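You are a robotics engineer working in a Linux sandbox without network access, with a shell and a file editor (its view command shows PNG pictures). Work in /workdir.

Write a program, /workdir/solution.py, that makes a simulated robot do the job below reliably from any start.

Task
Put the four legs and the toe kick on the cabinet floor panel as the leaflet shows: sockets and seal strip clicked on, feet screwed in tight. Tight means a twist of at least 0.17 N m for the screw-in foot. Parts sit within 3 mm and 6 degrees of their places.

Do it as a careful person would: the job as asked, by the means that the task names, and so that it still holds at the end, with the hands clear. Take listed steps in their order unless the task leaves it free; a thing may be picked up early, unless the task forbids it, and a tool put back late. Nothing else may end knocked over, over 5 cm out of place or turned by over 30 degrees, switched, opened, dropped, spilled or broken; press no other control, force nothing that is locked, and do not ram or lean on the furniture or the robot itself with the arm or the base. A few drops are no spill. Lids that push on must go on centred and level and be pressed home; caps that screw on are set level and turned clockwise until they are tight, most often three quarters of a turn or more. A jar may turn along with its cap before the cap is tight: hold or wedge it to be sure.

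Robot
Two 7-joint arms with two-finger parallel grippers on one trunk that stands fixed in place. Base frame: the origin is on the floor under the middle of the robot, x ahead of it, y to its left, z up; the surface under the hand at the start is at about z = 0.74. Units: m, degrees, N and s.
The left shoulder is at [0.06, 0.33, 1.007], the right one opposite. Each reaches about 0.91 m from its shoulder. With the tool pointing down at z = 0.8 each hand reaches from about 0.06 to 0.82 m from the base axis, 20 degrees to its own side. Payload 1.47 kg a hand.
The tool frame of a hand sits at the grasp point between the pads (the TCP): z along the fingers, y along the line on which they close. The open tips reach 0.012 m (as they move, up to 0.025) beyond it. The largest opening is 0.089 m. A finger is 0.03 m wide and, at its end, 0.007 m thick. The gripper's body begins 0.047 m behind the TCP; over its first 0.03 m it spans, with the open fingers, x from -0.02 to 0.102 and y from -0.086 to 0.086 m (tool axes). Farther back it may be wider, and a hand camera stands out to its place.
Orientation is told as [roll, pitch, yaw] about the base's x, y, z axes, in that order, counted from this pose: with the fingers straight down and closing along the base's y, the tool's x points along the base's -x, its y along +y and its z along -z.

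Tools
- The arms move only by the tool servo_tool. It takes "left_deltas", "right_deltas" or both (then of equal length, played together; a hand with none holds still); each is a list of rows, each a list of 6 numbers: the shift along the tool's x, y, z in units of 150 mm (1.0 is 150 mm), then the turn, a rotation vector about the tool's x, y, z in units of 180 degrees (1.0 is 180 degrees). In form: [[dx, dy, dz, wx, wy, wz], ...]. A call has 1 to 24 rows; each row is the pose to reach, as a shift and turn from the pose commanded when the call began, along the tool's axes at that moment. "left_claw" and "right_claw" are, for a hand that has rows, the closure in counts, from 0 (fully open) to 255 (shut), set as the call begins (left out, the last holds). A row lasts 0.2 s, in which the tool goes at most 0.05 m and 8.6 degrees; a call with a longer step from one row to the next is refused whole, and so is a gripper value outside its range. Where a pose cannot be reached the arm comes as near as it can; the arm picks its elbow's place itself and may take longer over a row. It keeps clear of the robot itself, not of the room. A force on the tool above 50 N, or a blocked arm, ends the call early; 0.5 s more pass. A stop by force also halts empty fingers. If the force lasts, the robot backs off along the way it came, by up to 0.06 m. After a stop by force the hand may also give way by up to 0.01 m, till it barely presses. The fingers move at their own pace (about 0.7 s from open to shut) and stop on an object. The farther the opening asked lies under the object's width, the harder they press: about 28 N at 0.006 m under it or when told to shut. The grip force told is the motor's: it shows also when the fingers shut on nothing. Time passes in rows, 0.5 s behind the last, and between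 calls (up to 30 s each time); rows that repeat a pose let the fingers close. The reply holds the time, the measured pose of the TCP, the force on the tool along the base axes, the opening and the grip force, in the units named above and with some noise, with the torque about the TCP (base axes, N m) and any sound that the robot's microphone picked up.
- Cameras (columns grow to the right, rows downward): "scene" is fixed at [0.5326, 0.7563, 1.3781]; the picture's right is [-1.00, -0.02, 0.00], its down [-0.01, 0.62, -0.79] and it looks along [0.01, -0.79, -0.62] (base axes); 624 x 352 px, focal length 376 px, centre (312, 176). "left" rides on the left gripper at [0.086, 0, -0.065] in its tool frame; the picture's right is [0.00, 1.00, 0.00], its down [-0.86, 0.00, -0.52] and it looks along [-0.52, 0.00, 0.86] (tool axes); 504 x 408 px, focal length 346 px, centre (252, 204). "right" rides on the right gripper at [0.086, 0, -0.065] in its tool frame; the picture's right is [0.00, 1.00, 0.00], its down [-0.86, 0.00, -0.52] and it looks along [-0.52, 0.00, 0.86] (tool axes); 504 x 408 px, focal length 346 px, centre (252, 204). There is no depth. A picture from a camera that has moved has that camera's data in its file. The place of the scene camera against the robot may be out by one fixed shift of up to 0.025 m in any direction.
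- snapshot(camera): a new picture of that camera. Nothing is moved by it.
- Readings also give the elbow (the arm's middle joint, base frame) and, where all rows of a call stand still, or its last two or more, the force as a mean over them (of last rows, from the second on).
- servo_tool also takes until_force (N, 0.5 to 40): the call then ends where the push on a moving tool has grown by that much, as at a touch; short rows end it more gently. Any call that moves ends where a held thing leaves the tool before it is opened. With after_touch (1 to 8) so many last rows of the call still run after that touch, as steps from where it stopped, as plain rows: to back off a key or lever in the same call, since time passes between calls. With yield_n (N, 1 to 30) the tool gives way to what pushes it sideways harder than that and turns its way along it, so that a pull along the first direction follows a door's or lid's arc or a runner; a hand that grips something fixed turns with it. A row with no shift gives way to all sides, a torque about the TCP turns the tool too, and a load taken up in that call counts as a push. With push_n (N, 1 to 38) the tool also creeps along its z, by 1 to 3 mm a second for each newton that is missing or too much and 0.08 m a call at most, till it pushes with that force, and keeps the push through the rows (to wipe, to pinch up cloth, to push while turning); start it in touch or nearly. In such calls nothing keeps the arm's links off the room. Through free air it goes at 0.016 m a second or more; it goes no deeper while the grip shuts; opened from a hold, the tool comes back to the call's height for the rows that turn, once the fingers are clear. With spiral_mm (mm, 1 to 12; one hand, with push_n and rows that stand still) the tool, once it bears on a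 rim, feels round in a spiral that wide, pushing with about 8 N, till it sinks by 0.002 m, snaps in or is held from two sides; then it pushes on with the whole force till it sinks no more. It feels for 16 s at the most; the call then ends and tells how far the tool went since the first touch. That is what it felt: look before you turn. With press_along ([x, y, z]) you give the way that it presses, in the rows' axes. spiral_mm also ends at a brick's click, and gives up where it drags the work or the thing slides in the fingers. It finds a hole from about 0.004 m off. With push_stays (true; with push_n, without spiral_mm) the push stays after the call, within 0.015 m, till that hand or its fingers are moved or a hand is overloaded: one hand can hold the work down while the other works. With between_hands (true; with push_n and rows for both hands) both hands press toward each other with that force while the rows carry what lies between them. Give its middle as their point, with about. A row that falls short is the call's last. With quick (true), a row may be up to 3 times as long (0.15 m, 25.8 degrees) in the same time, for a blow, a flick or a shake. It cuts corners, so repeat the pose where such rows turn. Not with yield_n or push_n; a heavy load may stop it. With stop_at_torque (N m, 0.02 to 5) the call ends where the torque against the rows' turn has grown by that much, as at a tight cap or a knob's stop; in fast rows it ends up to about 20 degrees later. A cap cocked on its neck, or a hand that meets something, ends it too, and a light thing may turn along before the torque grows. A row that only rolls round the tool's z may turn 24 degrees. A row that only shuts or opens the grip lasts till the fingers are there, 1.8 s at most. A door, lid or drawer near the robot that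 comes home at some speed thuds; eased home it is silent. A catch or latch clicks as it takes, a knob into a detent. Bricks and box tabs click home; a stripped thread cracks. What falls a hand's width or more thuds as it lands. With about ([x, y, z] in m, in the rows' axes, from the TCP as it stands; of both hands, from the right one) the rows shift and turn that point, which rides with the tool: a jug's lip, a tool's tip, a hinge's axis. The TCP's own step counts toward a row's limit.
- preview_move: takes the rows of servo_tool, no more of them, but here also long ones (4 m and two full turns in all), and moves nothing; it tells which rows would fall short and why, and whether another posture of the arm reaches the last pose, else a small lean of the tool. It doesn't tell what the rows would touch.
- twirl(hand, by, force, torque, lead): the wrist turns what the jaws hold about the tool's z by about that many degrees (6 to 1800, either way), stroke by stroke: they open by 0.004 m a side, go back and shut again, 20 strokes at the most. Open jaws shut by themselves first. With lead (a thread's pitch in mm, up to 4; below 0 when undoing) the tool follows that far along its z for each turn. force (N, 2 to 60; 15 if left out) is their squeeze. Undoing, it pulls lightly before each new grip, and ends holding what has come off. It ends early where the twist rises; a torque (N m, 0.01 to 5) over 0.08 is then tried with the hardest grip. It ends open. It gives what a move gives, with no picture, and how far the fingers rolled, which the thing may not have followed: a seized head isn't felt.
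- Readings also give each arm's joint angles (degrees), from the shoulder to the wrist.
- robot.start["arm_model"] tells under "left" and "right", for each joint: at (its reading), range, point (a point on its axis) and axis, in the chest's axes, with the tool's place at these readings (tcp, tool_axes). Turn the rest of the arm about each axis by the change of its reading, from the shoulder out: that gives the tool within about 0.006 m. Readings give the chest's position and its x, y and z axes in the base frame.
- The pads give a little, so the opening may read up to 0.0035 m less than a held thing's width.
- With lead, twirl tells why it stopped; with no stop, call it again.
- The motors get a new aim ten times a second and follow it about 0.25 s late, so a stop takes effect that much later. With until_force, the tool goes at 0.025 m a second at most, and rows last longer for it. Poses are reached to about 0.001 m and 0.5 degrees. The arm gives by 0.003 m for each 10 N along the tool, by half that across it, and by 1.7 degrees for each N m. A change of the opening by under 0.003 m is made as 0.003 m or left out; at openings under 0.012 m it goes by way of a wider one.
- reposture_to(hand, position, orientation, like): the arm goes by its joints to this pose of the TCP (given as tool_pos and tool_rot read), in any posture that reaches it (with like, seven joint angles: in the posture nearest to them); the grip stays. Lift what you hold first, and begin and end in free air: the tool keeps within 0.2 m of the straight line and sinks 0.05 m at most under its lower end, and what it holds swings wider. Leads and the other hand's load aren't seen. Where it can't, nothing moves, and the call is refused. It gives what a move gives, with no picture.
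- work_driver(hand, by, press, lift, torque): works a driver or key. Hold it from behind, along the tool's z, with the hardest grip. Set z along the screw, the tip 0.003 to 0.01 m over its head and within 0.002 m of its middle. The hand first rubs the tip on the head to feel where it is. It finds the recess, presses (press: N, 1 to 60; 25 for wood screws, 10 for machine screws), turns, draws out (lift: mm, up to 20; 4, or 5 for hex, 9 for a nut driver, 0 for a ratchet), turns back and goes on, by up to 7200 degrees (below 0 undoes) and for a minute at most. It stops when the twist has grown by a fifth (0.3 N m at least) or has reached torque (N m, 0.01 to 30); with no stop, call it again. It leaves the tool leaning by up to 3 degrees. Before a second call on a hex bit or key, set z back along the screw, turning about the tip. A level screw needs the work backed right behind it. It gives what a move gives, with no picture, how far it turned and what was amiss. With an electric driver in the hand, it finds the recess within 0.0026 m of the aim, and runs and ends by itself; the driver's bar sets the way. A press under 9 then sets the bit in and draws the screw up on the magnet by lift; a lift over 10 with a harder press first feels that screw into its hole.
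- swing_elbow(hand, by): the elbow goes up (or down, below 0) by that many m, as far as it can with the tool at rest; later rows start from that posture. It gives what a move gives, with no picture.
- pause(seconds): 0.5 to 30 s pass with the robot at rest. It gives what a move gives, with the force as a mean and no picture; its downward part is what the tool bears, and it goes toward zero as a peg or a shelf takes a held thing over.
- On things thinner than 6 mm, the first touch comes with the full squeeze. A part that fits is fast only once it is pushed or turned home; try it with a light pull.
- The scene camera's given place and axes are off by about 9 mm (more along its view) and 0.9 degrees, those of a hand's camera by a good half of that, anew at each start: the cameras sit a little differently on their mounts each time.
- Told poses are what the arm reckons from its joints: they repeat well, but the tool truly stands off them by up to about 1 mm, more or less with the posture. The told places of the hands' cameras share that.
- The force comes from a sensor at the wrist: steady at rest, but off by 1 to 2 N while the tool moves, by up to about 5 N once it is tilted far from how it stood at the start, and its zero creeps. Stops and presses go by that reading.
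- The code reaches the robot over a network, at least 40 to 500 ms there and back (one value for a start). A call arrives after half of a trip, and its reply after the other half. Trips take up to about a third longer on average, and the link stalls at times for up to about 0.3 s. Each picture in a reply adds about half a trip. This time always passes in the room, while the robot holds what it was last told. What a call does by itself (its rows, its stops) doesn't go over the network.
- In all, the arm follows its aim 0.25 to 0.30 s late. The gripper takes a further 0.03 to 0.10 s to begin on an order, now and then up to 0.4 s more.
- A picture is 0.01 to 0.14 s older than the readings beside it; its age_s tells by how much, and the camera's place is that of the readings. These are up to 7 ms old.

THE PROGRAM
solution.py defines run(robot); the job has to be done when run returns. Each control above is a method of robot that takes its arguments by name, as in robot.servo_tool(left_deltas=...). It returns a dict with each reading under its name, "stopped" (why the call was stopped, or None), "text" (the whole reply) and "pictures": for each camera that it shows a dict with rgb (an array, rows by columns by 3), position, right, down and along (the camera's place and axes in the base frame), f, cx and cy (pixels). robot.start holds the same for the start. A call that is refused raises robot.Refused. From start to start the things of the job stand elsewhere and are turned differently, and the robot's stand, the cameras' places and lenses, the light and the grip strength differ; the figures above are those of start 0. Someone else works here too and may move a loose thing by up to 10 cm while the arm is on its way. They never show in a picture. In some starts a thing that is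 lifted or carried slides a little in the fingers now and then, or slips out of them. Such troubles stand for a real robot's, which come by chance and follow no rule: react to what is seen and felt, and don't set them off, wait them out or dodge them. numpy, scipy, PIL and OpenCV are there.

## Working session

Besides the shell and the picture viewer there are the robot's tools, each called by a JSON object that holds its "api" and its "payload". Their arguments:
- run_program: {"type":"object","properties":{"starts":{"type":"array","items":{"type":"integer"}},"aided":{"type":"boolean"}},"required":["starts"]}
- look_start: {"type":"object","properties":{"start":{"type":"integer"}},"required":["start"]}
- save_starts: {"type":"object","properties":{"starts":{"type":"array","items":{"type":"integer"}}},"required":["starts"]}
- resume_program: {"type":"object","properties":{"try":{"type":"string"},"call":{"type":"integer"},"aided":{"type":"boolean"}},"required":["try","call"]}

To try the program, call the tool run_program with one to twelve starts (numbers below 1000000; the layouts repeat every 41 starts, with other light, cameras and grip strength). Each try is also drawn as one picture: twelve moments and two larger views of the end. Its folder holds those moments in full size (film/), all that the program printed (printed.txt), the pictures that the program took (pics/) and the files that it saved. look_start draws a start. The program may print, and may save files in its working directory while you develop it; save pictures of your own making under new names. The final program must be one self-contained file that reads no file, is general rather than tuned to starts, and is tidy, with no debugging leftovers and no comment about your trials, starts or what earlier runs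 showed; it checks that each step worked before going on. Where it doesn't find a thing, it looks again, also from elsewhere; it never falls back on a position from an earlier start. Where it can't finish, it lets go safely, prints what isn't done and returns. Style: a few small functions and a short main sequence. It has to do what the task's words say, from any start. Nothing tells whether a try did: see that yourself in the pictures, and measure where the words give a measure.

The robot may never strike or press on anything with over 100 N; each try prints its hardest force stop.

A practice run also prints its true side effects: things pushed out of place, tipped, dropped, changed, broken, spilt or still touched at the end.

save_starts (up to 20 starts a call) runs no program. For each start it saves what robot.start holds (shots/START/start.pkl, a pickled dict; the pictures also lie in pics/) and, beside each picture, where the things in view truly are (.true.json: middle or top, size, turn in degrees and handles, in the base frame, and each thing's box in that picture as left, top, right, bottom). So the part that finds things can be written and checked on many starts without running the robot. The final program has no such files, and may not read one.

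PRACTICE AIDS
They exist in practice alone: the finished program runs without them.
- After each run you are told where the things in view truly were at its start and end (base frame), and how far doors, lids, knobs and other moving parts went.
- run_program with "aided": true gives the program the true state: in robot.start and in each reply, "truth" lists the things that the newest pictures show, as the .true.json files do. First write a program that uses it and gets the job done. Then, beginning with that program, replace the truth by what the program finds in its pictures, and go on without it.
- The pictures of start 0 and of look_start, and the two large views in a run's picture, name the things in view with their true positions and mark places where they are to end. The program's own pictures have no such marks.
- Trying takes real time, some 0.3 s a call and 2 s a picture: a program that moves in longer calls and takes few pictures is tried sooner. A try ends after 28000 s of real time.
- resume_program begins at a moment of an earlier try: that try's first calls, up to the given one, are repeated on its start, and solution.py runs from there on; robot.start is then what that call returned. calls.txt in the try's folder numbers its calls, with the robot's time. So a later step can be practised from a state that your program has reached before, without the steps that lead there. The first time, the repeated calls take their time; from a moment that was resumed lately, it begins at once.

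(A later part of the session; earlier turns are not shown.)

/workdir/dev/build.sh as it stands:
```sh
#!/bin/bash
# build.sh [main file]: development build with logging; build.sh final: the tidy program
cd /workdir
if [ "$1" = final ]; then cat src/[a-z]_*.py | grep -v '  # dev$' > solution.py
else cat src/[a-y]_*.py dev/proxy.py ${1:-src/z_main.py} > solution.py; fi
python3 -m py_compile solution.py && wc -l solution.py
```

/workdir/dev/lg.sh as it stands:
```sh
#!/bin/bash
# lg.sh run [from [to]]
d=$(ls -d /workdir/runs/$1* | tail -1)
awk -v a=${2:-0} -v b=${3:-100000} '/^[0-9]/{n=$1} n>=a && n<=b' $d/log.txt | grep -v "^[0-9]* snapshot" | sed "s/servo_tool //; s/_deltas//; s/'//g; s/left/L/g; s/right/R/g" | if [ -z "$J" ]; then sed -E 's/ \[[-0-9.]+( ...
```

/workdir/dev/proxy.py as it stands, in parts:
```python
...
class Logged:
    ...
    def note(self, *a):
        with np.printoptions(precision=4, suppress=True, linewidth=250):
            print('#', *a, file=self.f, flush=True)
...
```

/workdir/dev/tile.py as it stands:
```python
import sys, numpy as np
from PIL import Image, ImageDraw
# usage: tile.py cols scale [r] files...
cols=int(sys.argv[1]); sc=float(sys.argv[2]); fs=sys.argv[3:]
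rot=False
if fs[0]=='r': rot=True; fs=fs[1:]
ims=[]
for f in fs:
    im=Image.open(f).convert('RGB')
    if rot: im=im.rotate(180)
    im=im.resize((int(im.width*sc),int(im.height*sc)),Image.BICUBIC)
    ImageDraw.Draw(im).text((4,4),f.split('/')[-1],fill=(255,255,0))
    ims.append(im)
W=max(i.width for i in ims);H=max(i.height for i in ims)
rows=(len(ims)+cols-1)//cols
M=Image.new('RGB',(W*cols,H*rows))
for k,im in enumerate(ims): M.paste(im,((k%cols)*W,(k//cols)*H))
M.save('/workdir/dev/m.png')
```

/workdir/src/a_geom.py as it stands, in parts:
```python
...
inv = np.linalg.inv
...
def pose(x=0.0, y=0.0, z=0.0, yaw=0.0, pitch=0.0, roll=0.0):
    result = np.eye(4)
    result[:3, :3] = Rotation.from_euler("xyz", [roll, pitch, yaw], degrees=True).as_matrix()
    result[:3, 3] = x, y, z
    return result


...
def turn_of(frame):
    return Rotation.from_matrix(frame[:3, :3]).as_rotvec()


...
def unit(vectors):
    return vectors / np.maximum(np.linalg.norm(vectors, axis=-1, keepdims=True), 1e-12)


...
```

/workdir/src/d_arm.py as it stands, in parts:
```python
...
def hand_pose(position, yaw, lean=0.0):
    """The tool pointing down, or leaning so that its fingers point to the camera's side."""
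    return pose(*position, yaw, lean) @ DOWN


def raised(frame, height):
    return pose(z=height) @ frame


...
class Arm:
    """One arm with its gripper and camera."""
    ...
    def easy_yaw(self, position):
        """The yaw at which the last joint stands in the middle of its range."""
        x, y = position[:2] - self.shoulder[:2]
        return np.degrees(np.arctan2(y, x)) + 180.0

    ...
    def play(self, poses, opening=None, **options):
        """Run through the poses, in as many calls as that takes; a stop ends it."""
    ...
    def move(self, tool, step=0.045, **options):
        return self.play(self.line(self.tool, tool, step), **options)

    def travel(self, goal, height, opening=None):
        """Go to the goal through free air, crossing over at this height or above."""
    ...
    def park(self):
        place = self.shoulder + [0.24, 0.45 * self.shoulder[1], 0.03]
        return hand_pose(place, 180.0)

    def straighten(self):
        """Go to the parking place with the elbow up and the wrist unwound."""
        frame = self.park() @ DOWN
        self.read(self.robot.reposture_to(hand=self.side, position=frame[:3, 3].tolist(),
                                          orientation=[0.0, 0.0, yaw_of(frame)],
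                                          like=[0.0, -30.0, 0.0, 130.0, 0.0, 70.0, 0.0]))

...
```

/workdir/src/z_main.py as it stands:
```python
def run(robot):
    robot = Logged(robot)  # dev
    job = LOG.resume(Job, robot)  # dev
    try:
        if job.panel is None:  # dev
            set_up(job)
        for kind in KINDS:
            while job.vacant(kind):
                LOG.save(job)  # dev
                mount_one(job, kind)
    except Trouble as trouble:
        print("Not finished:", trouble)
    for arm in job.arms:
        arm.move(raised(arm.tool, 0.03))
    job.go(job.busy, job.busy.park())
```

{"api": "run_program", "payload": {"starts": [0,1,20]}}

```text
start 0: the program ran to its end; ended at 152 s after 63 calls; force stops 0; side effects: lg socket2 is still touched; picture: runs/012_start0/film.png
truly, at the start (base frame, m): cabinet floor panel middle [0.589, -0.009, 0.749], turned -92.0 degrees; leg tube middle [0.458, -0.227, 0.782], turned -90.0 degrees; leg tube middle [0.536, -0.227, 0.782], turned -90.0 degrees; leg tube middle [0.614, -0.227, 0.782], turned -90.0 degrees; leg tube middle [0.692, -0.227, 0.782], turned -90.0 degrees; toe kick clip middle [0.663, 0.303, 0.768], turned -94.0 degrees; toe kick clip middle [0.657, 0.214, 0.768], turned -94.0 degrees; toe kick middle [0.58, 0.387, 0.796], turned 176.0 degrees; leg socket middle [0.463, 0.318, 0.766], turned -94.0 degrees; screw-in foot middle [0.458, -0.307, 0.768], turned -90.0 degrees; leg socket middle [0.456, 0.228, 0.766], turned -94.0 degrees; screw-in foot middle [0.536, -0.307, 0.768], turned -90.0 degrees; leg socket middle [0.554, 0.311, 0.766], turned -94.0 degrees; screw-in foot middle [0.614, -0.307, 0.768], turned -90.0 degrees; leg socket middle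 [0.548, 0.221, 0.766], turned -94.0 degrees; screw-in foot middle [0.692, -0.307, 0.768], turned -90.0 degrees
truly, at the end (base frame, m): cabinet floor panel middle [0.589, -0.008, 0.749], turned -92.0 degrees; leg tube middle [0.458, -0.227, 0.782], turned -90.0 degrees; leg tube middle [0.536, -0.227, 0.782], turned -90.0 degrees; leg tube middle [0.614, -0.227, 0.782], turned -90.0 degrees; leg tube middle [0.692, -0.227, 0.782], turned -90.0 degrees; toe kick clip middle [0.663, 0.303, 0.768], turned -94.0 degrees; toe kick clip middle [0.657, 0.214, 0.768], turned -94.0 degrees; toe kick middle [0.58, 0.387, 0.796], turned 176.0 degrees; leg socket middle [0.463, 0.318, 0.766], turned -94.0 degrees; screw-in foot middle [0.458, -0.307, 0.768], turned -90.0 degrees; leg socket middle [0.301, -0.478, 1.016], turned 142.0 degrees; screw-in foot middle [0.536, -0.307, 0.768], turned -90.0 degrees; leg socket middle [0.554, 0.311, 0.766], turned -94.0 degrees; screw-in foot middle [0.614, -0.307, 0.768], turned -90.0 degrees; leg socket middle [0.548, 0.221, 0.766], turned -94.0 degrees; screw-in foot middle [0.692, -0.307, 0.768], turned -90.0 degrees
Not finished: the socket does not go in

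start 1: the program ran to its end; ended at 226 s after 87 calls; force stops 0; side effects: none; picture: runs/012_start1/film.png
truly, at the start (base frame, m): cabinet floor panel middle [0.637, -0.001, 0.749], turned -90.0 degrees; leg tube middle [0.512, -0.217, 0.782], turned -93.0 degrees; leg tube middle [0.59, -0.221, 0.782], turned -93.0 degrees; leg tube middle [0.667, -0.225, 0.782], turned -93.0 degrees; leg tube middle [0.745, -0.229, 0.782], turned -93.0 degrees; toe kick clip middle [0.712, 0.32, 0.768], turned -101.0 degrees; toe kick clip middle [0.695, 0.232, 0.768], turned -101.0 degrees; toe kick middle [0.64, 0.413, 0.796], turned 169.0 degrees; leg socket middle [0.515, 0.359, 0.766], turned -101.0 degrees; screw-in foot middle [0.507, -0.296, 0.768], turned -93.0 degrees; leg socket middle [0.498, 0.271, 0.766], turned -101.0 degrees; screw-in foot middle [0.585, -0.301, 0.768], turned -93.0 degrees; leg socket middle [0.605, 0.341, 0.766], turned -101.0 degrees; screw-in foot middle [0.663, -0.305, 0.768], turned -93.0 degrees; leg socket middle [0.588, 0.253, 0.766], turned -101.0 degrees; screw-in foot middle [0.741, -0.309, 0.768], turned -93.0 degrees
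truly, at the end (base frame, m): cabinet floor panel middle [0.646, 0.006, 0.749], turned -90.0 degrees; leg tube middle [0.512, -0.217, 0.782], turned -93.0 degrees; leg tube middle [0.59, -0.221, 0.782], turned -93.0 degrees; leg tube middle [0.667, -0.225, 0.782], turned -93.0 degrees; leg tube middle [0.745, -0.229, 0.782], turned -93.0 degrees; toe kick clip middle [0.712, 0.32, 0.768], turned -101.0 degrees; toe kick clip middle [0.695, 0.232, 0.768], turned -101.0 degrees; toe kick middle [0.64, 0.413, 0.796], turned 169.0 degrees; leg socket middle [0.515, 0.359, 0.766], turned -101.0 degrees; screw-in foot middle [0.507, -0.296, 0.768], turned -93.0 degrees; leg socket middle [0.746, -0.099, 0.764], turned -90.0 degrees; screw-in foot middle [0.585, -0.301, 0.768], turned -93.0 degrees; leg socket middle [0.605, 0.341, 0.766], turned -101.0 degrees; screw-in foot middle [0.663, -0.305, 0.768], turned -93.0 degrees; leg socket middle [0.747, 0.11, 0.764], turned -90.0 degrees; screw-in foot middle [0.741, -0.309, 0.768], turned -93.0 degrees
Not finished: the panel is not where it was

start 20: the program ran to its end; ended at 246 s after 114 calls; force stops 0; side effects: none; picture: runs/012_start20/film.png
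truly, at the start (base frame, m): cabinet floor panel middle [0.389, 0.006, 0.749], turned 90.0 degrees; leg tube middle [0.313, -0.232, 0.782], turned -95.0 degrees; leg tube middle [0.391, -0.238, 0.782], turned -95.0 degrees; leg tube middle [0.468, -0.245, 0.782], turned -95.0 degrees; leg tube middle [0.546, -0.251, 0.782], turned -95.0 degrees; toe kick clip middle [0.53, 0.322, 0.768], turned -88.0 degrees; toe kick clip middle [0.533, 0.232, 0.768], turned -88.0 degrees; toe kick middle [0.439, 0.397, 0.796], turned -178.0 degrees; leg socket middle [0.329, 0.316, 0.766], turned -88.0 degrees; screw-in foot middle [0.306, -0.311, 0.768], turned -95.0 degrees; leg socket middle [0.332, 0.226, 0.766], turned -88.0 degrees; screw-in foot middle [0.384, -0.318, 0.768], turned -95.0 degrees; leg socket middle [0.421, 0.319, 0.766], turned -88.0 degrees; screw-in foot middle [0.462, -0.324, 0.768], turned -95.0 degrees; leg socket middle [0.424, 0.229, 0.766], turned -88.0 degrees; screw-in foot middle [0.539, -0.331, 0.768], turned -95.0 degrees
truly, at the end (base frame, m): cabinet floor panel middle [0.382, 0.011, 0.749], turned 89.0 degrees; leg tube middle [0.313, -0.232, 0.782], turned -95.0 degrees; leg tube middle [0.391, -0.238, 0.782], turned -95.0 degrees; leg tube middle [0.468, -0.245, 0.782], turned -95.0 degrees; toe kick clip middle [0.53, 0.322, 0.768], turned -88.0 degrees; toe kick clip middle [0.533, 0.232, 0.768], turned -88.0 degrees; toe kick middle [0.439, 0.397, 0.796], turned -178.0 degrees; leg socket middle [0.438, 0.116, 0.765], turned 89.0 degrees; screw-in foot middle [0.306, -0.311, 0.768], turned -95.0 degrees; leg socket middle [0.28, -0.092, 0.765], turned 89.0 degrees; screw-in foot middle [0.384, -0.318, 0.768], turned -95.0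 degrees; leg socket middle [0.421, 0.319, 0.766], turned -88.0 degrees; screw-in foot middle [0.462, -0.324, 0.768], turned -95.0 degrees; leg socket middle [0.283, 0.118, 0.765], turned -91.0 degrees; seal strip middle [0.416, -0.404, 0.774], turned -5.0 degrees; socket board middle [0.441, 0.31, 0.75], turned -88.0 degrees
Not finished: the socket does not sit in its place
```

```bash
cd /workdir; for d in runs/012*; do echo $d; tail -5 $d/printed.txt; grep -c . $d/log.txt; done; W=230 dev/lg.sh 012_start0 40 75
```

```text
runs/012_start0
Not finished: the socket does not go in
103
runs/012_start1
Not finished: the panel is not where it was
142
runs/012_start20
Not finished: the socket does not sit in its place
183
41 R_claw=0,R=12 t=90.3 | [0.6166,-0.3177,1.0575] [-0.1,15.0,-178.7] [-0.3,0.3,0.7] [-0.03,-0.01,0.0] 0.0888
43 R_claw=0,R=12 t=94.0 | [0.589,-0.3584,1.0574] [-0.1,14.8,111.0] [-0.4,0.6,0.6] [-0.06,-0.05,0.02] 0.0888
# candidate tube [456.9 -226.4 818.6 | -0.0 0.0 -4.9] 0.78 0.87
# candidate tube [535.3 -226.9 819.1 | 0.0 0.0 -0.9] 0.73 0.86
# candidate tube [691.6 -227.6 819.6 | -0.0 -0.0 -2.1] 0.71 0.86
# candidate tube [613.5 -227.4 820.0 | -0.0 0.0 -0.6] 0.7 0.89
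# candidate tube [473.4 -314.3 818.2 | -0.0 -0.0 -0.0] 0.21 0.18
# candidate tube [540.5 -309.7 819.2 | 0.0 0.0 -0.2] 0.18 0.24
# candidate foot [456.7 -306.0 790.4 | -0.0 -0.0 -0.2] 0.68 0.69
# candidate foot [533.9 -306.4 789.6 | -0.0 -0.0 0.1] 0.64 0.62
# candidate foot [691.6 -306.3 790.4 | -0.0 0.0 -0.4] 0.63 0.57
# candidate foot [612.2 -306.4 790.3 | -0.0 -0.0 -0.1] 0.62 0.52
# candidate foot [696.3 -233.2 791.0 | 0.0 -0.0 -0.2] 0.28 0.32
# candidate foot [606.6 -229.9 790.3 | 0.0 -0.0 -0.2] 0.28 0.31
# candidate seal strip [574.2 -389.8 782.1 | -0.0 0.0 179.7] 0.66 0.79
# candidate seal strip [574.6 -407.7 781.2 | 0.0 -0.0 179.9] 0.44 0.41
# candidate seal strip [577.9 -177.5 777.2 | -0.0 -0.0 179.8] 0.44 0.34
# STATE 44
# ===== socket R cost 0.5 [454.8 228.6 784.2 | 0.0 0.0 -93.9] -> [105.0 100.0 24.0 | 0.0 0.0 180.0] lean 0
45 R_claw=0,R=24 t=102.8 | [0.4727,0.1412,0.922] [-0.3,2.0,-78.4] [-0.3,0.0,0.3] [0.0,-0.04,0.01] 0.0888
46 R_claw=0,R=5 t=104.8 | [0.4549,0.2285,0.8911] [0.1,-0.2,-49.2] [-0.3,0.1,0.2] [-0.02,-0.03,0.01] 0.0888
# loose socket [1.0 0.9 -0.5 | -0.0 0.0 -0.1] 0.82
48 R_claw=77,R=2 t=106.7 | [0.4552,0.2271,0.817] [0.1,0.1,-48.8] [-0.4,0.5,-0.2] [-0.06,-0.04,0.01] 0.0622
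49 until_force=6,R=1 t=108.6 | [0.4555,0.2276,0.7902] [0.1,0.1,-48.8] [-0.3,0.2,0.3] [-0.02,-0.04,0.01] 0.0622
50 R=1 t=109.6 | [0.4555,0.2277,0.7904] [-0.2,-0.3,-49.3] [-0.1,0.3,0.3] [-0.03,0.0,0.0] 0.0622
51 R_claw=254,R=1 t=111.6 | [0.4559,0.228,0.7905] [-0.2,-0.3,-49.3] [-0.3,0.2,0.5] [-0.02,-0.05,0.01] 0.044
52 R=4 t=113.2 | [0.4559,0.2276,0.8161] [-0.2,-0.3,-49.3] [-0.2,0.2,-0.2] [-0.02,-0.03,0.01] 0.044
53 R=24 t=118.8 | [0.657,-0.0737,0.917] [-0.4,-0.2,155.3] [-0.4,0.7,0.0] [-0.08,-0.05,0.02] 0.044
54 R=4 t=121.2 | [0.6841,-0.1168,0.8889] [0.3,0.0,133.3] [-0.2,0.2,0.0] [-0.02,-0.02,0.02] 0.044
# held socket [-2.0 0.2 0.9 | -0.1 0.5 0.1] [1.3 1.5 -0.9 | -0.3 0.4 -0.2] [0.6055 0.35  ]
# panel [588.4 -8.2 758.2 | -0.2 0.0 -91.9] 0.87
56 R=2 t=123.8 | [0.6868,-0.1188,0.8115] [-0.2,-0.9,132.9] [-0.2,0.2,0.0] [-0.04,-0.03,0.01] 0.0437
# off [-0.7 -0.3 22.0 | 0.1 -0.0 -0.0]
57 R=1 t=124.8 | [0.6868,-0.1171,0.8064] [-0.4,-0.6,132.9] [0.0,0.4,0.3] [-0.04,-0.02,0.0] 0.0437
# off [1.0 -0.3 16.9 | -0.3 0.1 -0.1]
58 R=1 t=125.9 | [0.6854,-0.1188,0.8018] [-0.4,-0.6,132.9] [-0.3,0.3,-0.1] [-0.04,-0.03,0.0] 0.0437
# off [-0.8 1.0 12.3 | -0.3 0.1 -0.1]
59 until_force=4,R=6 t=127.4 | [0.6858,-0.1185,0.7993] [-0.1,-0.9,132.9] [-0.6,0.2,0.7] [-0.02,-0.03,0.0] 0.0437 >> row 3: TOUCH; cmd=line
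# off [-0.5 0.7 9.8 | 0.2 0.1 -0.0]
60 push_n=8.0,press_along=[0.016, 0.002, 1.0],spiral_mm=4,R=8 t=144.9 | [0.687,-0.1177,0.7989] [-0.5,-0.3,132.2] [0.6,-1.1,8.1] [-0.21,-0.08,0.01] 0.0437 >> the R tool went since the first touch: [0.001, 0.0002, -0.0006]
# off [0.4 -0.6 9.4 | -0.5 0.2 -0.8]
61 L=1 t=145.9 | [0.3,0.4788,1.0681] [-0.2,0.1,179.8] [0.5,-0.1,0.1] [0.03,0.07,0.01] 0.0888
62 R=1 t=147.1 | [0.6841,-0.1175,0.8224] [-0.5,-1.0,132.7] [-0.3,0.7,0.6] [-0.1,-0.04,0.01] 0.0437
63 R=18 t=151.6 | [0.3015,-0.4781,1.0395] [0.1,-0.2,-180.0] [-0.2,0.5,0.1] [-0.06,-0.03,0.01] 0.0437
```

```bash
cd /workdir; W=200 dev/lg.sh 012_start1 44 | grep -v candid | cut -c1-210; python3 dev/tile.py 5 0.95 runs/012_start0/fit_* runs/012_start1/fit_*
```

```text
# STATE 44
# ===== socket R cost 2.9 [496.9 269.9 783.0 | 0.0 0.0 -101.2] -> [105.0 100.0 24.0 | 0.0 0.0 0.0] lean 14
45 R_claw=0,R=18 t=111.8 | [0.4779,0.2495,0.8879] [-0.3,13.7,-131.0] [0.1,-0.7,0.0] [0.1,0.01,0.02] 0.0888
# loose socket [-0.9 0.3 -0.2 | 0.0 -0.0 -0.1] 0.78
47 R_claw=77,R=2 t=114.1 | [0.4955,0.2675,0.8182] [0.4,14.1,-131.3] [0.3,-0.9,-0.3] [0.14,0.06,0.04] 0.0621
48 until_force=6,R=1 t=116.2 | [0.4955,0.2673,0.7905] [0.0,14.3,-131.5] [0.1,-0.5,0.3] [0.06,0.03,0.02] 0.0621
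49 R=1 t=117.4 | [0.4943,0.2684,0.7908] [-0.3,13.9,-131.5] [-0.3,-0.8,-0.1] [0.11,-0.04,0.02] 0.0621
50 R_claw=254,R=1 t=119.5 | [0.4951,0.2686,0.7918] [0.1,13.7,-131.0] [0.2,-0.4,2.6] [0.01,0.03,0.02] 0.0423
51 R=4 t=121.4 | [0.4946,0.2681,0.8161] [0.0,13.8,-131.0] [0.0,-0.6,-0.5] [0.08,0.01,0.02] 0.0423
52 R=16 t=125.8 | [0.7213,-0.1317,0.886] [-0.4,13.9,-120.5] [-0.1,-0.4,-0.3] [0.05,-0.01,0.01] 0.0423
# held socket [-0.4 -0.4 0.5 | 0.1 0.5 0.4] [-0.1 -0.5 -0.5 | 0.1 0.6 -0.4] [0.7026 0.6941]
# panel [636.7 -0.7 757.2 | 0.0 0.0 -90.1] 1.0
54 R=2 t=128.1 | [0.7362,-0.1081,0.8134] [0.7,13.1,-119.2] [-0.2,-0.7,-0.3] [0.09,-0.02,0.0] 0.0423
# off [-0.4 0.8 22.6 | 0.3 -0.3 0.1]
55 R=1 t=129.3 | [0.7354,-0.1083,0.8079] [-0.1,13.2,-119.4] [-0.2,-0.5,-0.1] [0.06,-0.02,0.01] 0.0423
# off [-0.3 -0.1 17.2 | -0.3 0.2 0.1]
56 R=1 t=130.5 | [0.7356,-0.109,0.804] [0.7,13.1,-119.2] [-0.2,-0.8,-0.3] [0.11,-0.03,0.02] 0.0423
# off [0.5 0.2 13.2 | 0.3 -0.3 0.1]
57 until_force=4,R=6 t=132.3 | [0.7351,-0.1081,0.799] [0.5,13.1,-119.5] [0.1,-0.3,0.0] [0.07,-0.02,0.01] 0.0423 >> row 4: TOUCH; cmd=line
# off [-0.4 -0.3 8.2 | 0.2 -0.2 -0.1]
58 push_n=8.0,press_along=[-0.227, -0.008, 0.974],spiral_mm=4,R=8 t=150.0 | [0.7353,-0.103,0.7946] [0.4,13.5,-118.9] [-4.4,4.2,6.3] [0.21,0.12,-0.2] 0.0423 >> the R tool went since the first touch: [0
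# off [-5.6 -0.2 3.9 | 0.3 0.2 0.5]
59 push_n=38.0,press_along=[-0.233, -0.007, 0.972],R=8 t=152.6 | [0.7366,-0.1033,0.7878] [0.2,14.0,-118.7] [-18.4,-2.4,37.2] [0.16,0.81,0.02] 0.0423 >> heard: snap
# off [-5.4 1.1 -2.9 | 0.4 0.8 0.7]
60 R_claw=77,R=1 t=155.3 | [0.7364,-0.1034,0.7876] [0.1,14.0,-118.7] [-0.2,-0.4,0.2] [0.04,-0.02,0.01] 0.0615
61 R=1 t=156.5 | [0.7369,-0.1095,0.7838] [0.8,13.2,-118.6] [-0.1,-0.1,0.7] [-0.01,0.0,0.01] 0.0615
62 R_claw=0,R=5 t=158.6 | [0.7255,-0.1247,0.8846] [-0.1,13.9,-119.1] [-0.2,-0.6,0.2] [0.05,-0.03,0.01] 0.0885
# panel [637.0 3.8 757.1 | -0.0 0.0 -89.6] 0.83
# check socket [-0.1 -0.0 -0.5 | 0.1 -0.0 0.0] 0.93
# STATE 63
# ===== socket L cost 1.8 [587.7 251.9 783.8 | 0.0 0.0 -101.2] -> [-105.0 100.0 24.0 | 0.0 0.0 0.0] lean 7
64 R=17 t=164.3 | [0.2997,-0.4785,1.0365] [0.1,0.2,180.0] [-0.2,-0.2,0.4] [0.02,-0.03,0.0] 0.0885
65 reposture_to hand=R,position=[0.3, -0.479, 1.037],orientation=[0.0, 0.0, 180.0],like=[0.0, -30.0, 0.0, 130.0, 0.0, 70.0, 0.0] t=169.3 | [0.3002,-0.4787,1.037] [-0.2,0.0,-179.9] [-0.2,-0.5,0.0] [0.0
66 L_claw=0,L=12 t=172.8 | [0.574,0.2536,0.8905] [-0.1,6.7,168.8] [0.1,0.3,0.3] [-0.03,0.01,0.0] 0.0888
# loose socket [-0.1 -0.2 -0.0 | 0.0 -0.0 -0.0] 0.79
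68 L_claw=77,L=2 t=175.0 | [0.5867,0.2528,0.8184] [0.2,7.3,168.9] [0.5,0.2,0.0] [-0.03,0.05,-0.01] 0.0621
69 until_force=6,L=1 t=177.1 | [0.5852,0.2519,0.7912] [-0.3,7.0,168.8] [0.1,0.4,0.1] [-0.05,0.01,-0.01] 0.0621
70 L=1 t=178.4 | [0.5862,0.2523,0.7915] [0.2,7.3,168.9] [0.1,0.6,0.0] [-0.09,0.02,-0.02] 0.0621
71 L_claw=254,L=1 t=180.8 | [0.5861,0.2524,0.7915] [0.2,7.2,168.9] [0.1,0.4,0.2] [-0.05,0.02,-0.01] 0.0423
72 L=4 t=182.6 | [0.5863,0.2526,0.8162] [0.2,7.2,168.9] [-0.4,0.4,-0.4] [-0.04,-0.06,-0.01] 0.0423
73 L=9 t=185.6 | [0.7224,0.1092,0.8872] [0.1,6.8,-179.5] [-0.2,0.3,0.2] [-0.04,-0.02,-0.01] 0.0423
# held socket [-1.2 0.4 -0.8 | 0.1 0.6 0.1] [0.4 -1.2 0.7 | 0.6 0.1 -0.1] [0.7378 0.2414]
# panel [636.7 2.7 757.5 | 0.0 0.0 -89.4] 0.65
75 L=2 t=188.1 | [0.735,0.109,0.8116] [0.1,6.9,-179.5] [0.0,0.3,-0.6] [-0.05,0.0,-0.01] 0.0423
# off [0.2 -0.2 23.0 | 0.3 0.2 -0.3]
76 L=1 t=189.3 | [0.7352,0.1094,0.8052] [0.4,6.1,-178.9] [0.1,0.3,-0.4] [-0.03,0.01,-0.01] 0.0423
# off [-0.2 -0.1 16.6 | -0.5 -0.1 0.3]
77 L=1 t=190.6 | [0.7354,0.1091,0.8014] [0.3,6.6,-179.5] [0.2,0.4,-0.1] [-0.07,0.02,-0.01] 0.0423
# off [0.1 0.1 12.8 | 0.0 0.0 -0.3]
78 until_force=4,L=6 t=192.3 | [0.735,0.1093,0.7995] [0.3,6.5,-179.4] [-0.5,0.3,-0.1] [-0.05,0.06,0.01] 0.0423 >> row 3: TOUCH; cmd=line
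# off [-0.1 -0.3 10.9 | -0.1 0.0 -0.2]
79 push_n=8.0,press_along=[-0.113, -0.005, 0.994],spiral_mm=4,L=8 t=209.8 | [0.7398,0.1133,0.7939] [0.3,6.8,-179.5] [-4.8,4.4,7.5] [-0.04,0.16,-0.34] 0.0423 >> the L tool went since the first touch: [
# off [-4.1 4.6 5.3 | 0.2 0.0 -0.3]
80 push_n=38.0,press_along=[-0.118, -0.005, 0.993],L=8 t=212.6 | [0.7456,0.1101,0.788] [0.3,8.2,-179.2] [-10.0,4.7,32.2] [0.28,0.3,-0.15] 0.0429 >> heard: snap
# off [-0.8 10.5 -0.6 | 1.6 0.0 0.0]
81 L_claw=77,L=1 t=214.8 | [0.7456,0.1101,0.7878] [0.3,8.2,-179.3] [0.2,0.4,-0.1] [-0.06,0.01,-0.02] 0.0624
82 L=1 t=216.0 | [0.741,0.1108,0.7843] [0.6,6.7,-178.7] [0.1,0.2,0.3] [-0.04,0.01,-0.01] 0.0624
83 L_claw=0,L=5 t=218.0 | [0.7308,0.1104,0.8876] [0.1,8.0,-179.6] [0.0,0.5,0.3] [-0.07,-0.01,-0.02] 0.0885
# panel [636.1 5.5 757.6 | -0.0 0.0 -90.3] 0.35
85 L=1 t=220.2 | [0.7305,0.1108,0.9181] [0.2,8.1,-179.6] [-0.1,0.4,0.3] [-0.06,-0.01,0.0] 0.0885
86 R=1 t=221.4 | [0.3001,-0.4786,1.0671] [0.0,0.1,-179.9] [0.0,-0.2,-0.2] [0.03,-0.02,0.02] 0.0885
87 L=17 t=225.8 | [0.2983,0.4765,1.0353] [-0.1,0.2,180.0] [-0.2,0.1,0.4] [-0.04,-0.02,-0.01] 0.0885
```

View /workdir/dev/m.png

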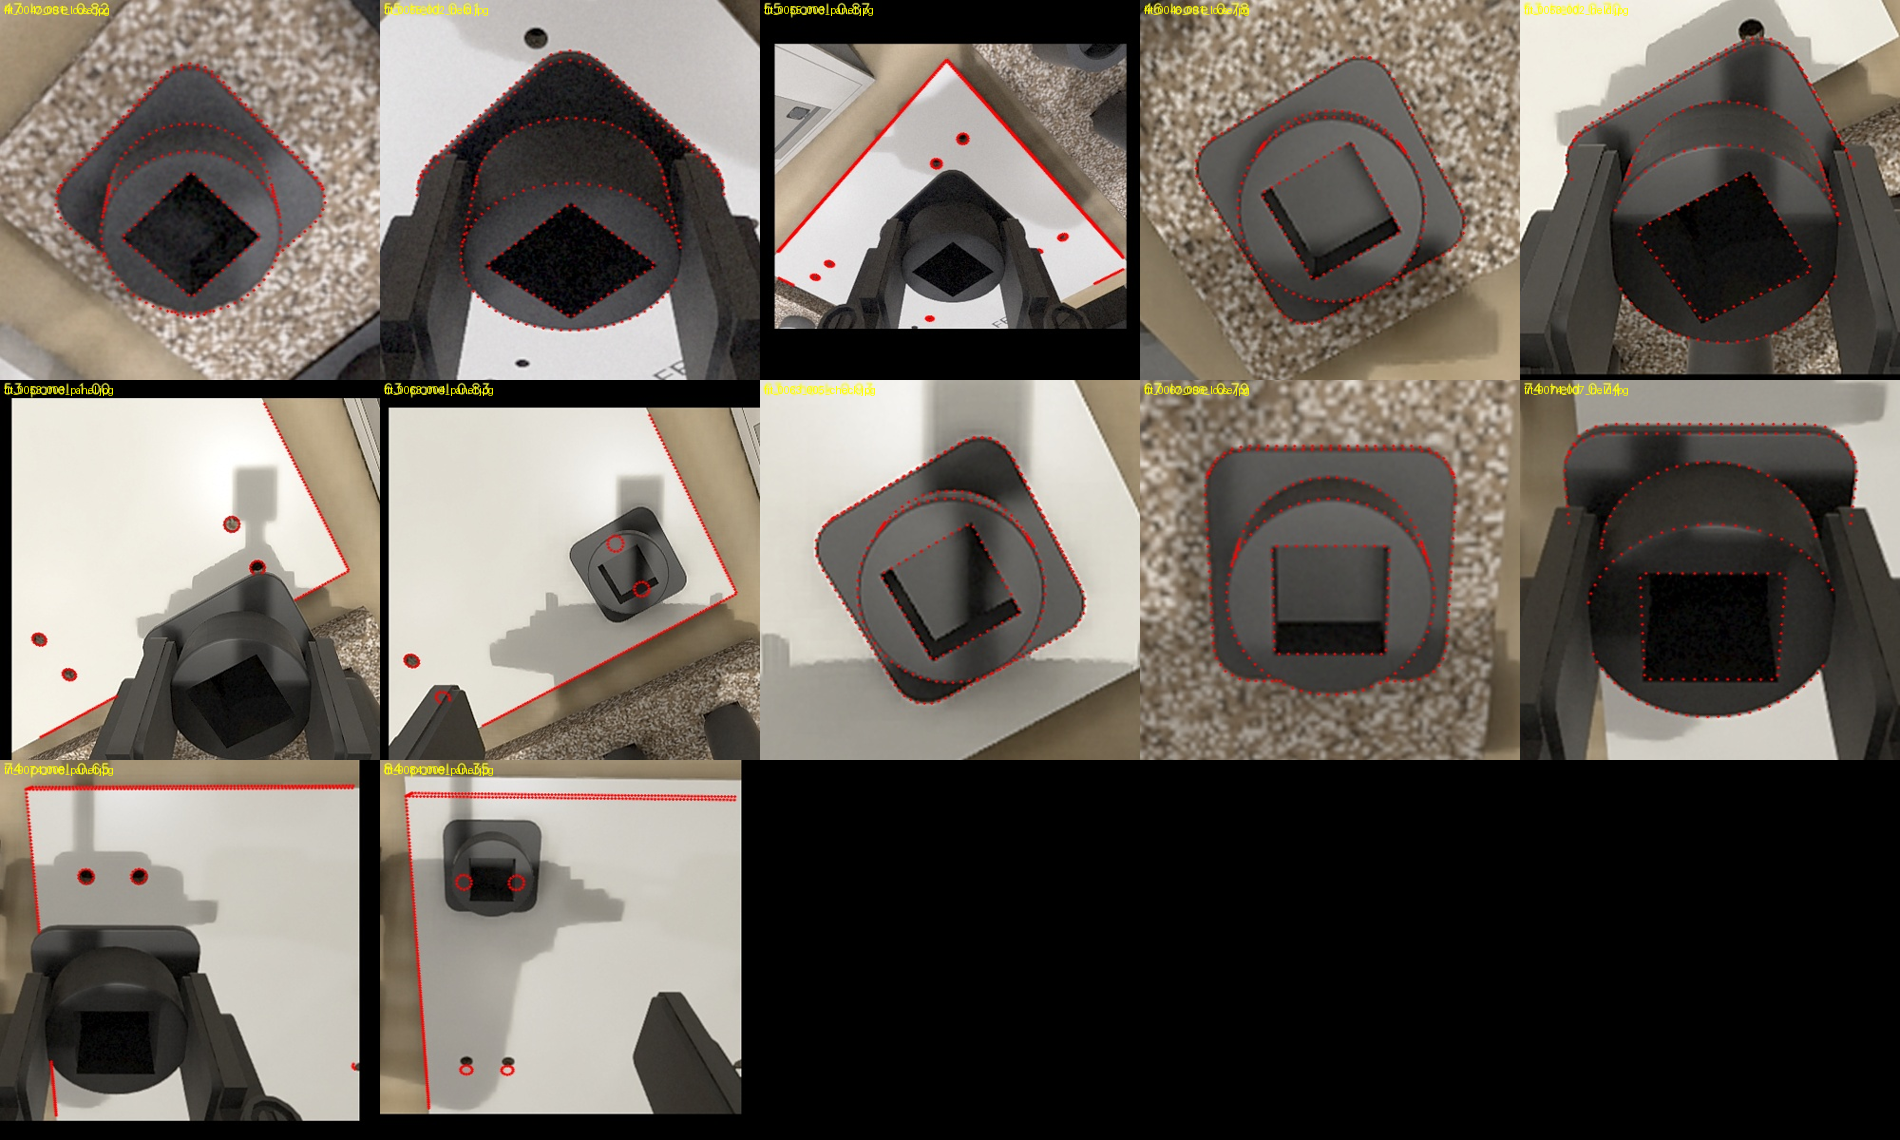

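```bash
cd /workdir; sed -n 56,63p runs/012_start1/calls.txt | cut -c1-400; grep -n "^5[89]\|^6[01]" runs/012_start1/log.txt | cut -c1-900; grep -A4 push_n runs/007_start0/log.txt | cut -c1-260 | head -24
```

```text
56 130.5 s servo_tool
57 132.3 s servo_tool
58 150.0 s servo_tool
59 152.6 s servo_tool
60 155.3 s servo_tool
61 156.5 s servo_tool
62 158.6 s servo_tool
63 159.1 s snapshot
97:58 servo_tool push_n=8.0,press_along=[-0.227, -0.008, 0.974],spiral_mm=4,right_deltas=8 t=150.0 | [0.7353,-0.103,0.7946] [0.4,13.5,-118.9] [-4.4,4.2,6.3] [0.21,0.12,-0.2] 0.0423 [-11.9,64.2,48.3,67.9,-40.6,54.7,-27.4] >> the right tool went since the first touch: [0.0004, 0.0052, -0.0039]
99:59 servo_tool push_n=38.0,press_along=[-0.233, -0.007, 0.972],right_deltas=8 t=152.6 | [0.7366,-0.1033,0.7878] [0.2,14.0,-118.7] [-18.4,-2.4,37.2] [0.16,0.81,0.02] 0.0423 [-11.8,65.2,48.0,67.3,-40.3,53.9,-28.2] >> heard: snap
101:60 servo_tool right_claw=77,right_deltas=1 t=155.3 | [0.7364,-0.1034,0.7876] [0.1,14.0,-118.7] [-0.2,-0.4,0.2] [0.04,-0.02,0.01] 0.0615 [-11.8,64.7,47.7,67.8,-39.8,53.7,-28.2]
102:61 servo_tool right_deltas=1 t=156.5 | [0.7369,-0.1095,0.7838] [0.8,13.2,-118.6] [-0.1,-0.1,0.7] [-0.01,0.0,0.01] 0.0615 [-11.9,64.5,47.0,68.2,-40.4,53.4,-28.1]
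35 servo_tool {'push_n': 35, 'spiral_mm': 4, 'left_deltas': 3} t=53.3 | [0.5364,0.0974,0.7881] [0.3,-0.1,88.2] [0.7,0.4,-1.9] [-0.1,0.07,0.06] 0.0425 27.6 [31.4,26.1,-5.7,114.0,3.8,40.4,-68.4] STOP<stopped in row 3 (left hand): it sank and bears again, or is h
36 snapshot {'camera': 'left'}
37 servo_tool {'left_deltas': 3} t=55.2 | [0.5364,0.0974,0.7881] [0.3,-0.1,88.2] [-1.2,0.9,-3.1] [-0.03,0.08,0.11] 0.0425 28.2 [31.4,26.1,-5.7,113.9,3.8,40.5,-68.4]
38 servo_tool {'left_deltas': 1, 'left_claw': 77} t=56.5 | [0.5373,0.0972,0.7891] [0.0,0.0,88.3] [0.3,0.1,-0.2] [-0.01,0.04,0.0] 0.0625 0.1 [31.4,25.9,-5.7,114.1,3.9,40.2,-68.4]
39 servo_tool {'left_deltas': 2} t=58.5 | [0.5371,0.0987,0.8485] [0.1,0.0,88.3] [0.1,-0.2,-0.2] [0.02,0.01,0.01] 0.0625 0.0 [31.2,19.6,-5.7,112.3,2.6,48.3,-67.7]
--
60 servo_tool {'push_n': 20, 'spiral_mm': 4, 'right_deltas': 3} t=89.1 | [0.5354,0.097,0.8322] [0.8,0.0,-92.1] [0.0,0.2,0.4] [-0.02,-0.04,0.0] 0.034 27.2 [67.4,46.4,-36.0,80.9,28.3,61.3,-61.3] STOP<stopped in row 3 (right hand): it sank and bears again, or is 
61 snapshot {'camera': 'right'}
62 servo_tool {'right_deltas': 3} t=91.8 | [0.5356,0.097,0.8322] [0.8,0.0,-92.1] [-0.7,-0.1,2.4] [-0.09,0.0,0.02] 0.034 27.2 [67.4,46.4,-36.0,80.9,28.3,61.3,-61.4]
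63 servo_tool {'right_deltas': 1, 'right_claw': 105} t=93.1 | [0.5357,0.0968,0.8308] [0.8,0.0,-92.1] [-0.3,0.3,0.3] [-0.03,-0.04,0.01] 0.0525 0.0 [67.4,46.4,-35.9,81.0,28.4,61.1,-61.4]
64 servo_tool {'right_deltas': 2} t=94.4 | [0.5365,0.0981,0.9105] [0.0,0.2,-91.5] [-0.3,0.3,0.7] [-0.04,-0.03,0.01] 0.0525 0.0 [65.7,41.9,-36.2,73.9,24.7,71.7,-59.5]
```

```bash
cd /workdir; cat > dev/exp_main.py <<'E'
def run(robot):
    robot = Logged(robot)
    arm = Arm(robot, 'left'); arm.straighten()
    for x, lean, wind in ((0.47, 0, 0), (0.62, 0, 60), (0.73, 0, -90), (0.78, 14, 0)):
        p = np.array([x, 0.52, 0.740 + 0.035])
        tool = hand_pose(p, arm.easy_yaw(p) + wind, lean)
        arm.travel(tool, 0.9, 0.0)
        arm.move(raised(tool, -0.02), step=0.002, until_force=2)
        t0 = arm.tool; rad = unit((p - arm.shoulder) * [1, 1, 0]); tan = np.array([-rad[1], rad[0], 0]); B = np.array([rad, tan, [0, 0, 1]])
        cmd = np.zeros(3)
        def step(d):
            nonlocal cmd
            cmd = cmd + d
            arm.play([pose(*(B.T @ d)) @ arm.tool] * 3)
            LOG.note('x', x, 'cmd', 1000 * cmd, 'meas', np.round(1000 * B @ (arm.tool[:3, 3] - t0[:3, 3]), 1), 'F', np.round(B @ arm.force, 1), 'rot', np.round(np.degrees(B @ turn_of(arm.tool @ inv(t0))), 1))
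        for k in range(8):
            step(np.array([0, 0, -0.004]))
            if arm.force[2] > 27: break
        for k in range(3): step(np.array([-0.002, 0, 0]))
        step(-cmd + [0, 0, 0.005])
        arm.move(raised(t0, -0.04), step=0.002, until_force=38)
        arm.move(raised(t0, 0.03))
        LOG.note('after', np.round(1000 * B @ (arm.tool[:3, 3] - t0[:3, 3]), 1))
    arm.travel(arm.park(), 0.95)
E
dev/build.sh dev/exp_main.py
```

```text
1008 solution.py
```

{"api": "run_program", "payload": {"starts": [0]}}

```text
start 0: the program ran to its end; ended at 111 s after 54 calls; force stops 0; side effects: none; picture: runs/013_start0/film.png
truly, at the start (base frame, m): cabinet floor panel middle [0.589, -0.009, 0.749], turned -92.0 degrees; leg tube middle [0.458, -0.227, 0.782], turned -90.0 degrees; leg tube middle [0.536, -0.227, 0.782], turned -90.0 degrees; leg tube middle [0.614, -0.227, 0.782], turned -90.0 degrees; leg tube middle [0.692, -0.227, 0.782], turned -90.0 degrees; toe kick clip middle [0.663, 0.303, 0.768], turned -94.0 degrees; toe kick clip middle [0.657, 0.214, 0.768], turned -94.0 degrees; toe kick middle [0.58, 0.387, 0.796], turned 176.0 degrees; leg socket middle [0.463, 0.318, 0.766], turned -94.0 degrees; screw-in foot middle [0.458, -0.307, 0.768], turned -90.0 degrees; leg socket middle [0.456, 0.228, 0.766], turned -94.0 degrees; screw-in foot middle [0.536, -0.307, 0.768], turned -90.0 degrees; leg socket middle [0.554, 0.311, 0.766], turned -94.0 degrees; screw-in foot middle [0.614, -0.307, 0.768], turned -90.0 degrees; leg socket middle [0.548, 0.221, 0.766], turned -94.0 degrees; screw-in foot middle [0.692, -0.307, 0.768], turned -90.0 degrees
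truly, at the end (base frame, m): cabinet floor panel middle [0.589, -0.009, 0.749], turned -92.0 degrees; leg tube middle [0.458, -0.227, 0.782], turned -90.0 degrees; leg tube middle [0.536, -0.227, 0.782], turned -90.0 degrees; leg tube middle [0.614, -0.227, 0.782], turned -90.0 degrees; leg tube middle [0.692, -0.227, 0.782], turned -90.0 degrees; toe kick clip middle [0.663, 0.303, 0.768], turned -94.0 degrees; toe kick clip middle [0.657, 0.214, 0.768], turned -94.0 degrees; toe kick middle [0.58, 0.387, 0.796], turned 176.0 degrees; leg socket middle [0.463, 0.318, 0.766], turned -94.0 degrees; screw-in foot middle [0.458, -0.307, 0.768], turned -90.0 degrees; leg socket middle [0.456, 0.228, 0.766], turned -94.0 degrees; screw-in foot middle [0.536, -0.307, 0.768], turned -90.0 degrees; leg socket middle [0.554, 0.311, 0.766], turned -94.0 degrees; screw-in foot middle [0.614, -0.307, 0.768], turned -90.0 degrees; leg socket middle [0.548, 0.221, 0.766], turned -94.0 degrees; screw-in foot middle [0.692, -0.307, 0.768], turned -90.0 degrees
```

```bash
cd /workdir; dev/lg.sh 013 | grep '^#\|until' | cut -c1-220
```

```text
3 until_force=2,L=11 t=9.6 | [0.4703,0.5198,0.7642] [-0.2,0.0,-155.1] [0.3,-0.3,0.7] [0.04,0.02,0.0] 0.0 >> row 8: TOUCH; cmd=line
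# x 0.47 cmd [ 0.  0. -4.] meas [-0.1  0.  -0.1] F [-3.7 -0.3  9.5] rot [-0.1 -0.   0. ]
# x 0.47 cmd [ 0.  0. -8.] meas [-0.1  0.  -0.1] F [-8.1 -0.  18.1] rot [-0.1 -0.   0. ]
# x 0.47 cmd [  0.   0. -12.] meas [-0.1  0.  -0.1] F [-12.2   0.   27.2] rot [-0.1 -0.   0. ]
# x 0.47 cmd [ -2.   0. -12.] meas [-0.1  0.  -0.1] F [-7.5  0.  24.8] rot [-0.1 -0.   0. ]
# x 0.47 cmd [ -4.   0. -12.] meas [-0.2  0.1 -0.1] F [-3.2 -0.8 22.9] rot [-0.2 -0.1 -0. ]
# x 0.47 cmd [ -6.   0. -12.] meas [-0.3  0.   0. ] F [ 0.8 -0.7 20.8] rot [-0.1 -0.5 -0. ]
# x 0.47 cmd [0. 0. 5.] meas [0.  0.1 4.8] F [0.1 0.  0.1] rot [-0.2 -0.1  0.1]
11 until_force=38,L=23 t=22.9 | [0.4704,0.5204,0.7644] [0.1,-0.1,-155.0] [-2.1,-0.3,4.6] [0.0,0.07,0.0] 0.0 >> row 12: TOUCH; cmd=line
# after [-0.9  0.2 28.4]
14 until_force=2,L=11 t=30.4 | [0.6204,0.5199,0.7641] [-0.2,0.1,-101.5] [0.3,-0.1,0.5] [0.0,0.06,0.01] 0.0 >> row 8: TOUCH; cmd=line
# x 0.62 cmd [ 0.  0. -4.] meas [ 0.1 -0.   0. ] F [-3.3 -0.4  7.5] rot [-0.1 -0.  -0. ]
# x 0.62 cmd [ 0.  0. -8.] meas [ 0.2 -0.1  0. ] F [-7.5 -0.4 14.5] rot [-0.1 -0.  -0. ]
# x 0.62 cmd [  0.   0. -12.] meas [ 0.2 -0.1  0. ] F [-11.6  -0.5  21.1] rot [-0.1 -0.  -0. ]
# x 0.62 cmd [  0.   0. -16.] meas [ 0.2  0.  -0.1] F [-15.7  -0.7  28.3] rot [-0.1 -0.  -0. ]
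# x 0.62 cmd [ -2.   0. -16.] meas [ 0.1  0.1 -0.1] F [-11.1   0.2  26.3] rot [-0.2 -0.3 -0. ]
# x 0.62 cmd [ -4.   0. -16.] meas [0. 0. 0.] F [-5.4  0.7 23.8] rot [-0.3 -0.5 -0. ]
# x 0.62 cmd [ -6.   0. -16.] meas [-0.1  0.   0. ] F [-3.   0.5 22.6] rot [-0.3 -0.7 -0. ]
# x 0.62 cmd [0. 0. 5.] meas [ 0.4 -0.4  4.8] F [ 0.3 -0.3  0.3] rot [-0.3 -0.2  0.5]
23 until_force=38,L=23 t=45.6 | [0.6214,0.5198,0.7641] [0.1,0.0,-101.5] [-1.5,-0.7,3.6] [0.02,0.1,0.02] 0.0 >> row 14: TOUCH; cmd=line
# after [-0.3  0.5 29.4]
27 until_force=2,L=11 t=56.5 | [0.7293,0.5196,0.764] [0.2,0.0,105.9] [0.0,-0.2,0.5] [0.03,-0.03,0.01] 0.0 >> row 8: TOUCH; cmd=line
# x 0.73 cmd [ 0.  0. -4.] meas [ 0.4 -0.   0. ] F [-2.6  0.   5.3] rot [ 0.1 -0.1  0.1]
# x 0.73 cmd [ 0.  0. -8.] meas [ 1.1 -0.  -0.1] F [-5.  -0.5 10.3] rot [ 0.1 -0.2  0.1]
# x 0.73 cmd [  0.   0. -12.] meas [ 1.2 -0.  -0.1] F [-9.  -0.5 15.6] rot [ 0.1 -0.3  0.1]
# x 0.73 cmd [  0.   0. -16.] meas [ 1.6 -0.  -0.1] F [-12.4  -0.4  21. ] rot [ 0.1 -0.3  0.1]
# x 0.73 cmd [  0.   0. -20.] meas [ 2.1 -0.1 -0.2] F [-15.5  -0.1  26.4] rot [ 0.1 -0.4  0.1]
# x 0.73 cmd [  0.   0. -24.] meas [ 2.2 -0.1 -0.2] F [-18.4  -0.5  31.5] rot [ 0.1 -0.4  0.1]
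# x 0.73 cmd [ -2.   0. -24.] meas [ 2.  -0.  -0.2] F [-13.   -0.1  29.8] rot [ 0.1 -0.8  0.1]
# x 0.73 cmd [ -4.   0. -24.] meas [ 1.8 -0.1 -0.2] F [-7.3  0.2 27.3] rot [ 0.1 -1.2  0.1]
# x 0.73 cmd [ -6.   0. -24.] meas [ 1.6 -0.1 -0.1] F [-2.7 -0.4 25.5] rot [ 0.  -1.6  0.1]
# x 0.73 cmd [0. 0. 5.] meas [ 0.4 -0.   4.8] F [ 0.6 -0.3 -0.2] rot [ 0.  0. -0.]
38 until_force=38,L=23 t=75.0 | [0.7308,0.5201,0.7639] [0.2,0.0,106.0] [-0.5,-0.5,2.5] [0.06,0.07,0.01] 0.0 >> row 17: TOUCH; cmd=line
# after [-1.4  0.6 27.7]
41 until_force=2,L=11 t=83.6 | [0.7801,0.52,0.7668] [0.1,14.0,-165.1] [0.4,0.4,1.1] [-0.03,0.04,0.0] 0.0 >> row 6: TOUCH; cmd=line
# x 0.78 cmd [ 0.  0. -4.] meas [ 0.4 -0.1  0. ] F [-2.   0.4  5.1] rot [ 0.  -0.1  0. ]
# x 0.78 cmd [ 0.  0. -8.] meas [ 0.4 -0.1  0. ] F [-3.5  0.8  9.4] rot [ 0.1 -0.2  0. ]
# x 0.78 cmd [  0.   0. -12.] meas [ 0.4 -0.1  0. ] F [-7.   0.9 14.3] rot [ 0.1 -0.2  0. ]
# x 0.78 cmd [  0.   0. -16.] meas [ 0.5 -0.1  0. ] F [-10.3   0.9  19.2] rot [ 0.1 -0.2  0. ]
# x 0.78 cmd [  0.   0. -20.] meas [ 0.9 -0.1 -0.1] F [-13.1   1.1  24. ] rot [ 0.1 -0.2  0. ]
# x 0.78 cmd [  0.   0. -24.] meas [ 1.3 -0.1 -0.1] F [-15.9   1.   29. ] rot [ 0.1 -0.2  0. ]
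# x 0.78 cmd [ -2.   0. -24.] meas [ 1.2 -0.1 -0.1] F [-12.7   0.7  27.5] rot [ 0.1 -0.5  0. ]
# x 0.78 cmd [ -4.   0. -24.] meas [ 1.  -0.2  0. ] F [-6.8  1.  25.5] rot [ 0.1 -0.9  0. ]
# x 0.78 cmd [ -6.   0. -24.] meas [ 0.8 -0.1  0. ] F [-2.5  0.7 24.1] rot [ 0.1 -1.4  0. ]
# x 0.78 cmd [0. 0. 5.] meas [ 1.4 -0.4  6.4] F [ 0.3 -0.3  0.4] rot [ 0.  -0.1  0. ]
52 until_force=38,L=24 t=103.6 | [0.7812,0.5199,0.7669] [0.1,13.8,-165.1] [-1.8,-0.1,4.1] [-0.08,0.12,-0.01] 0.0 >> row 19: TOUCH; cmd=line
# after [-1.4  0.3 27.3]
```

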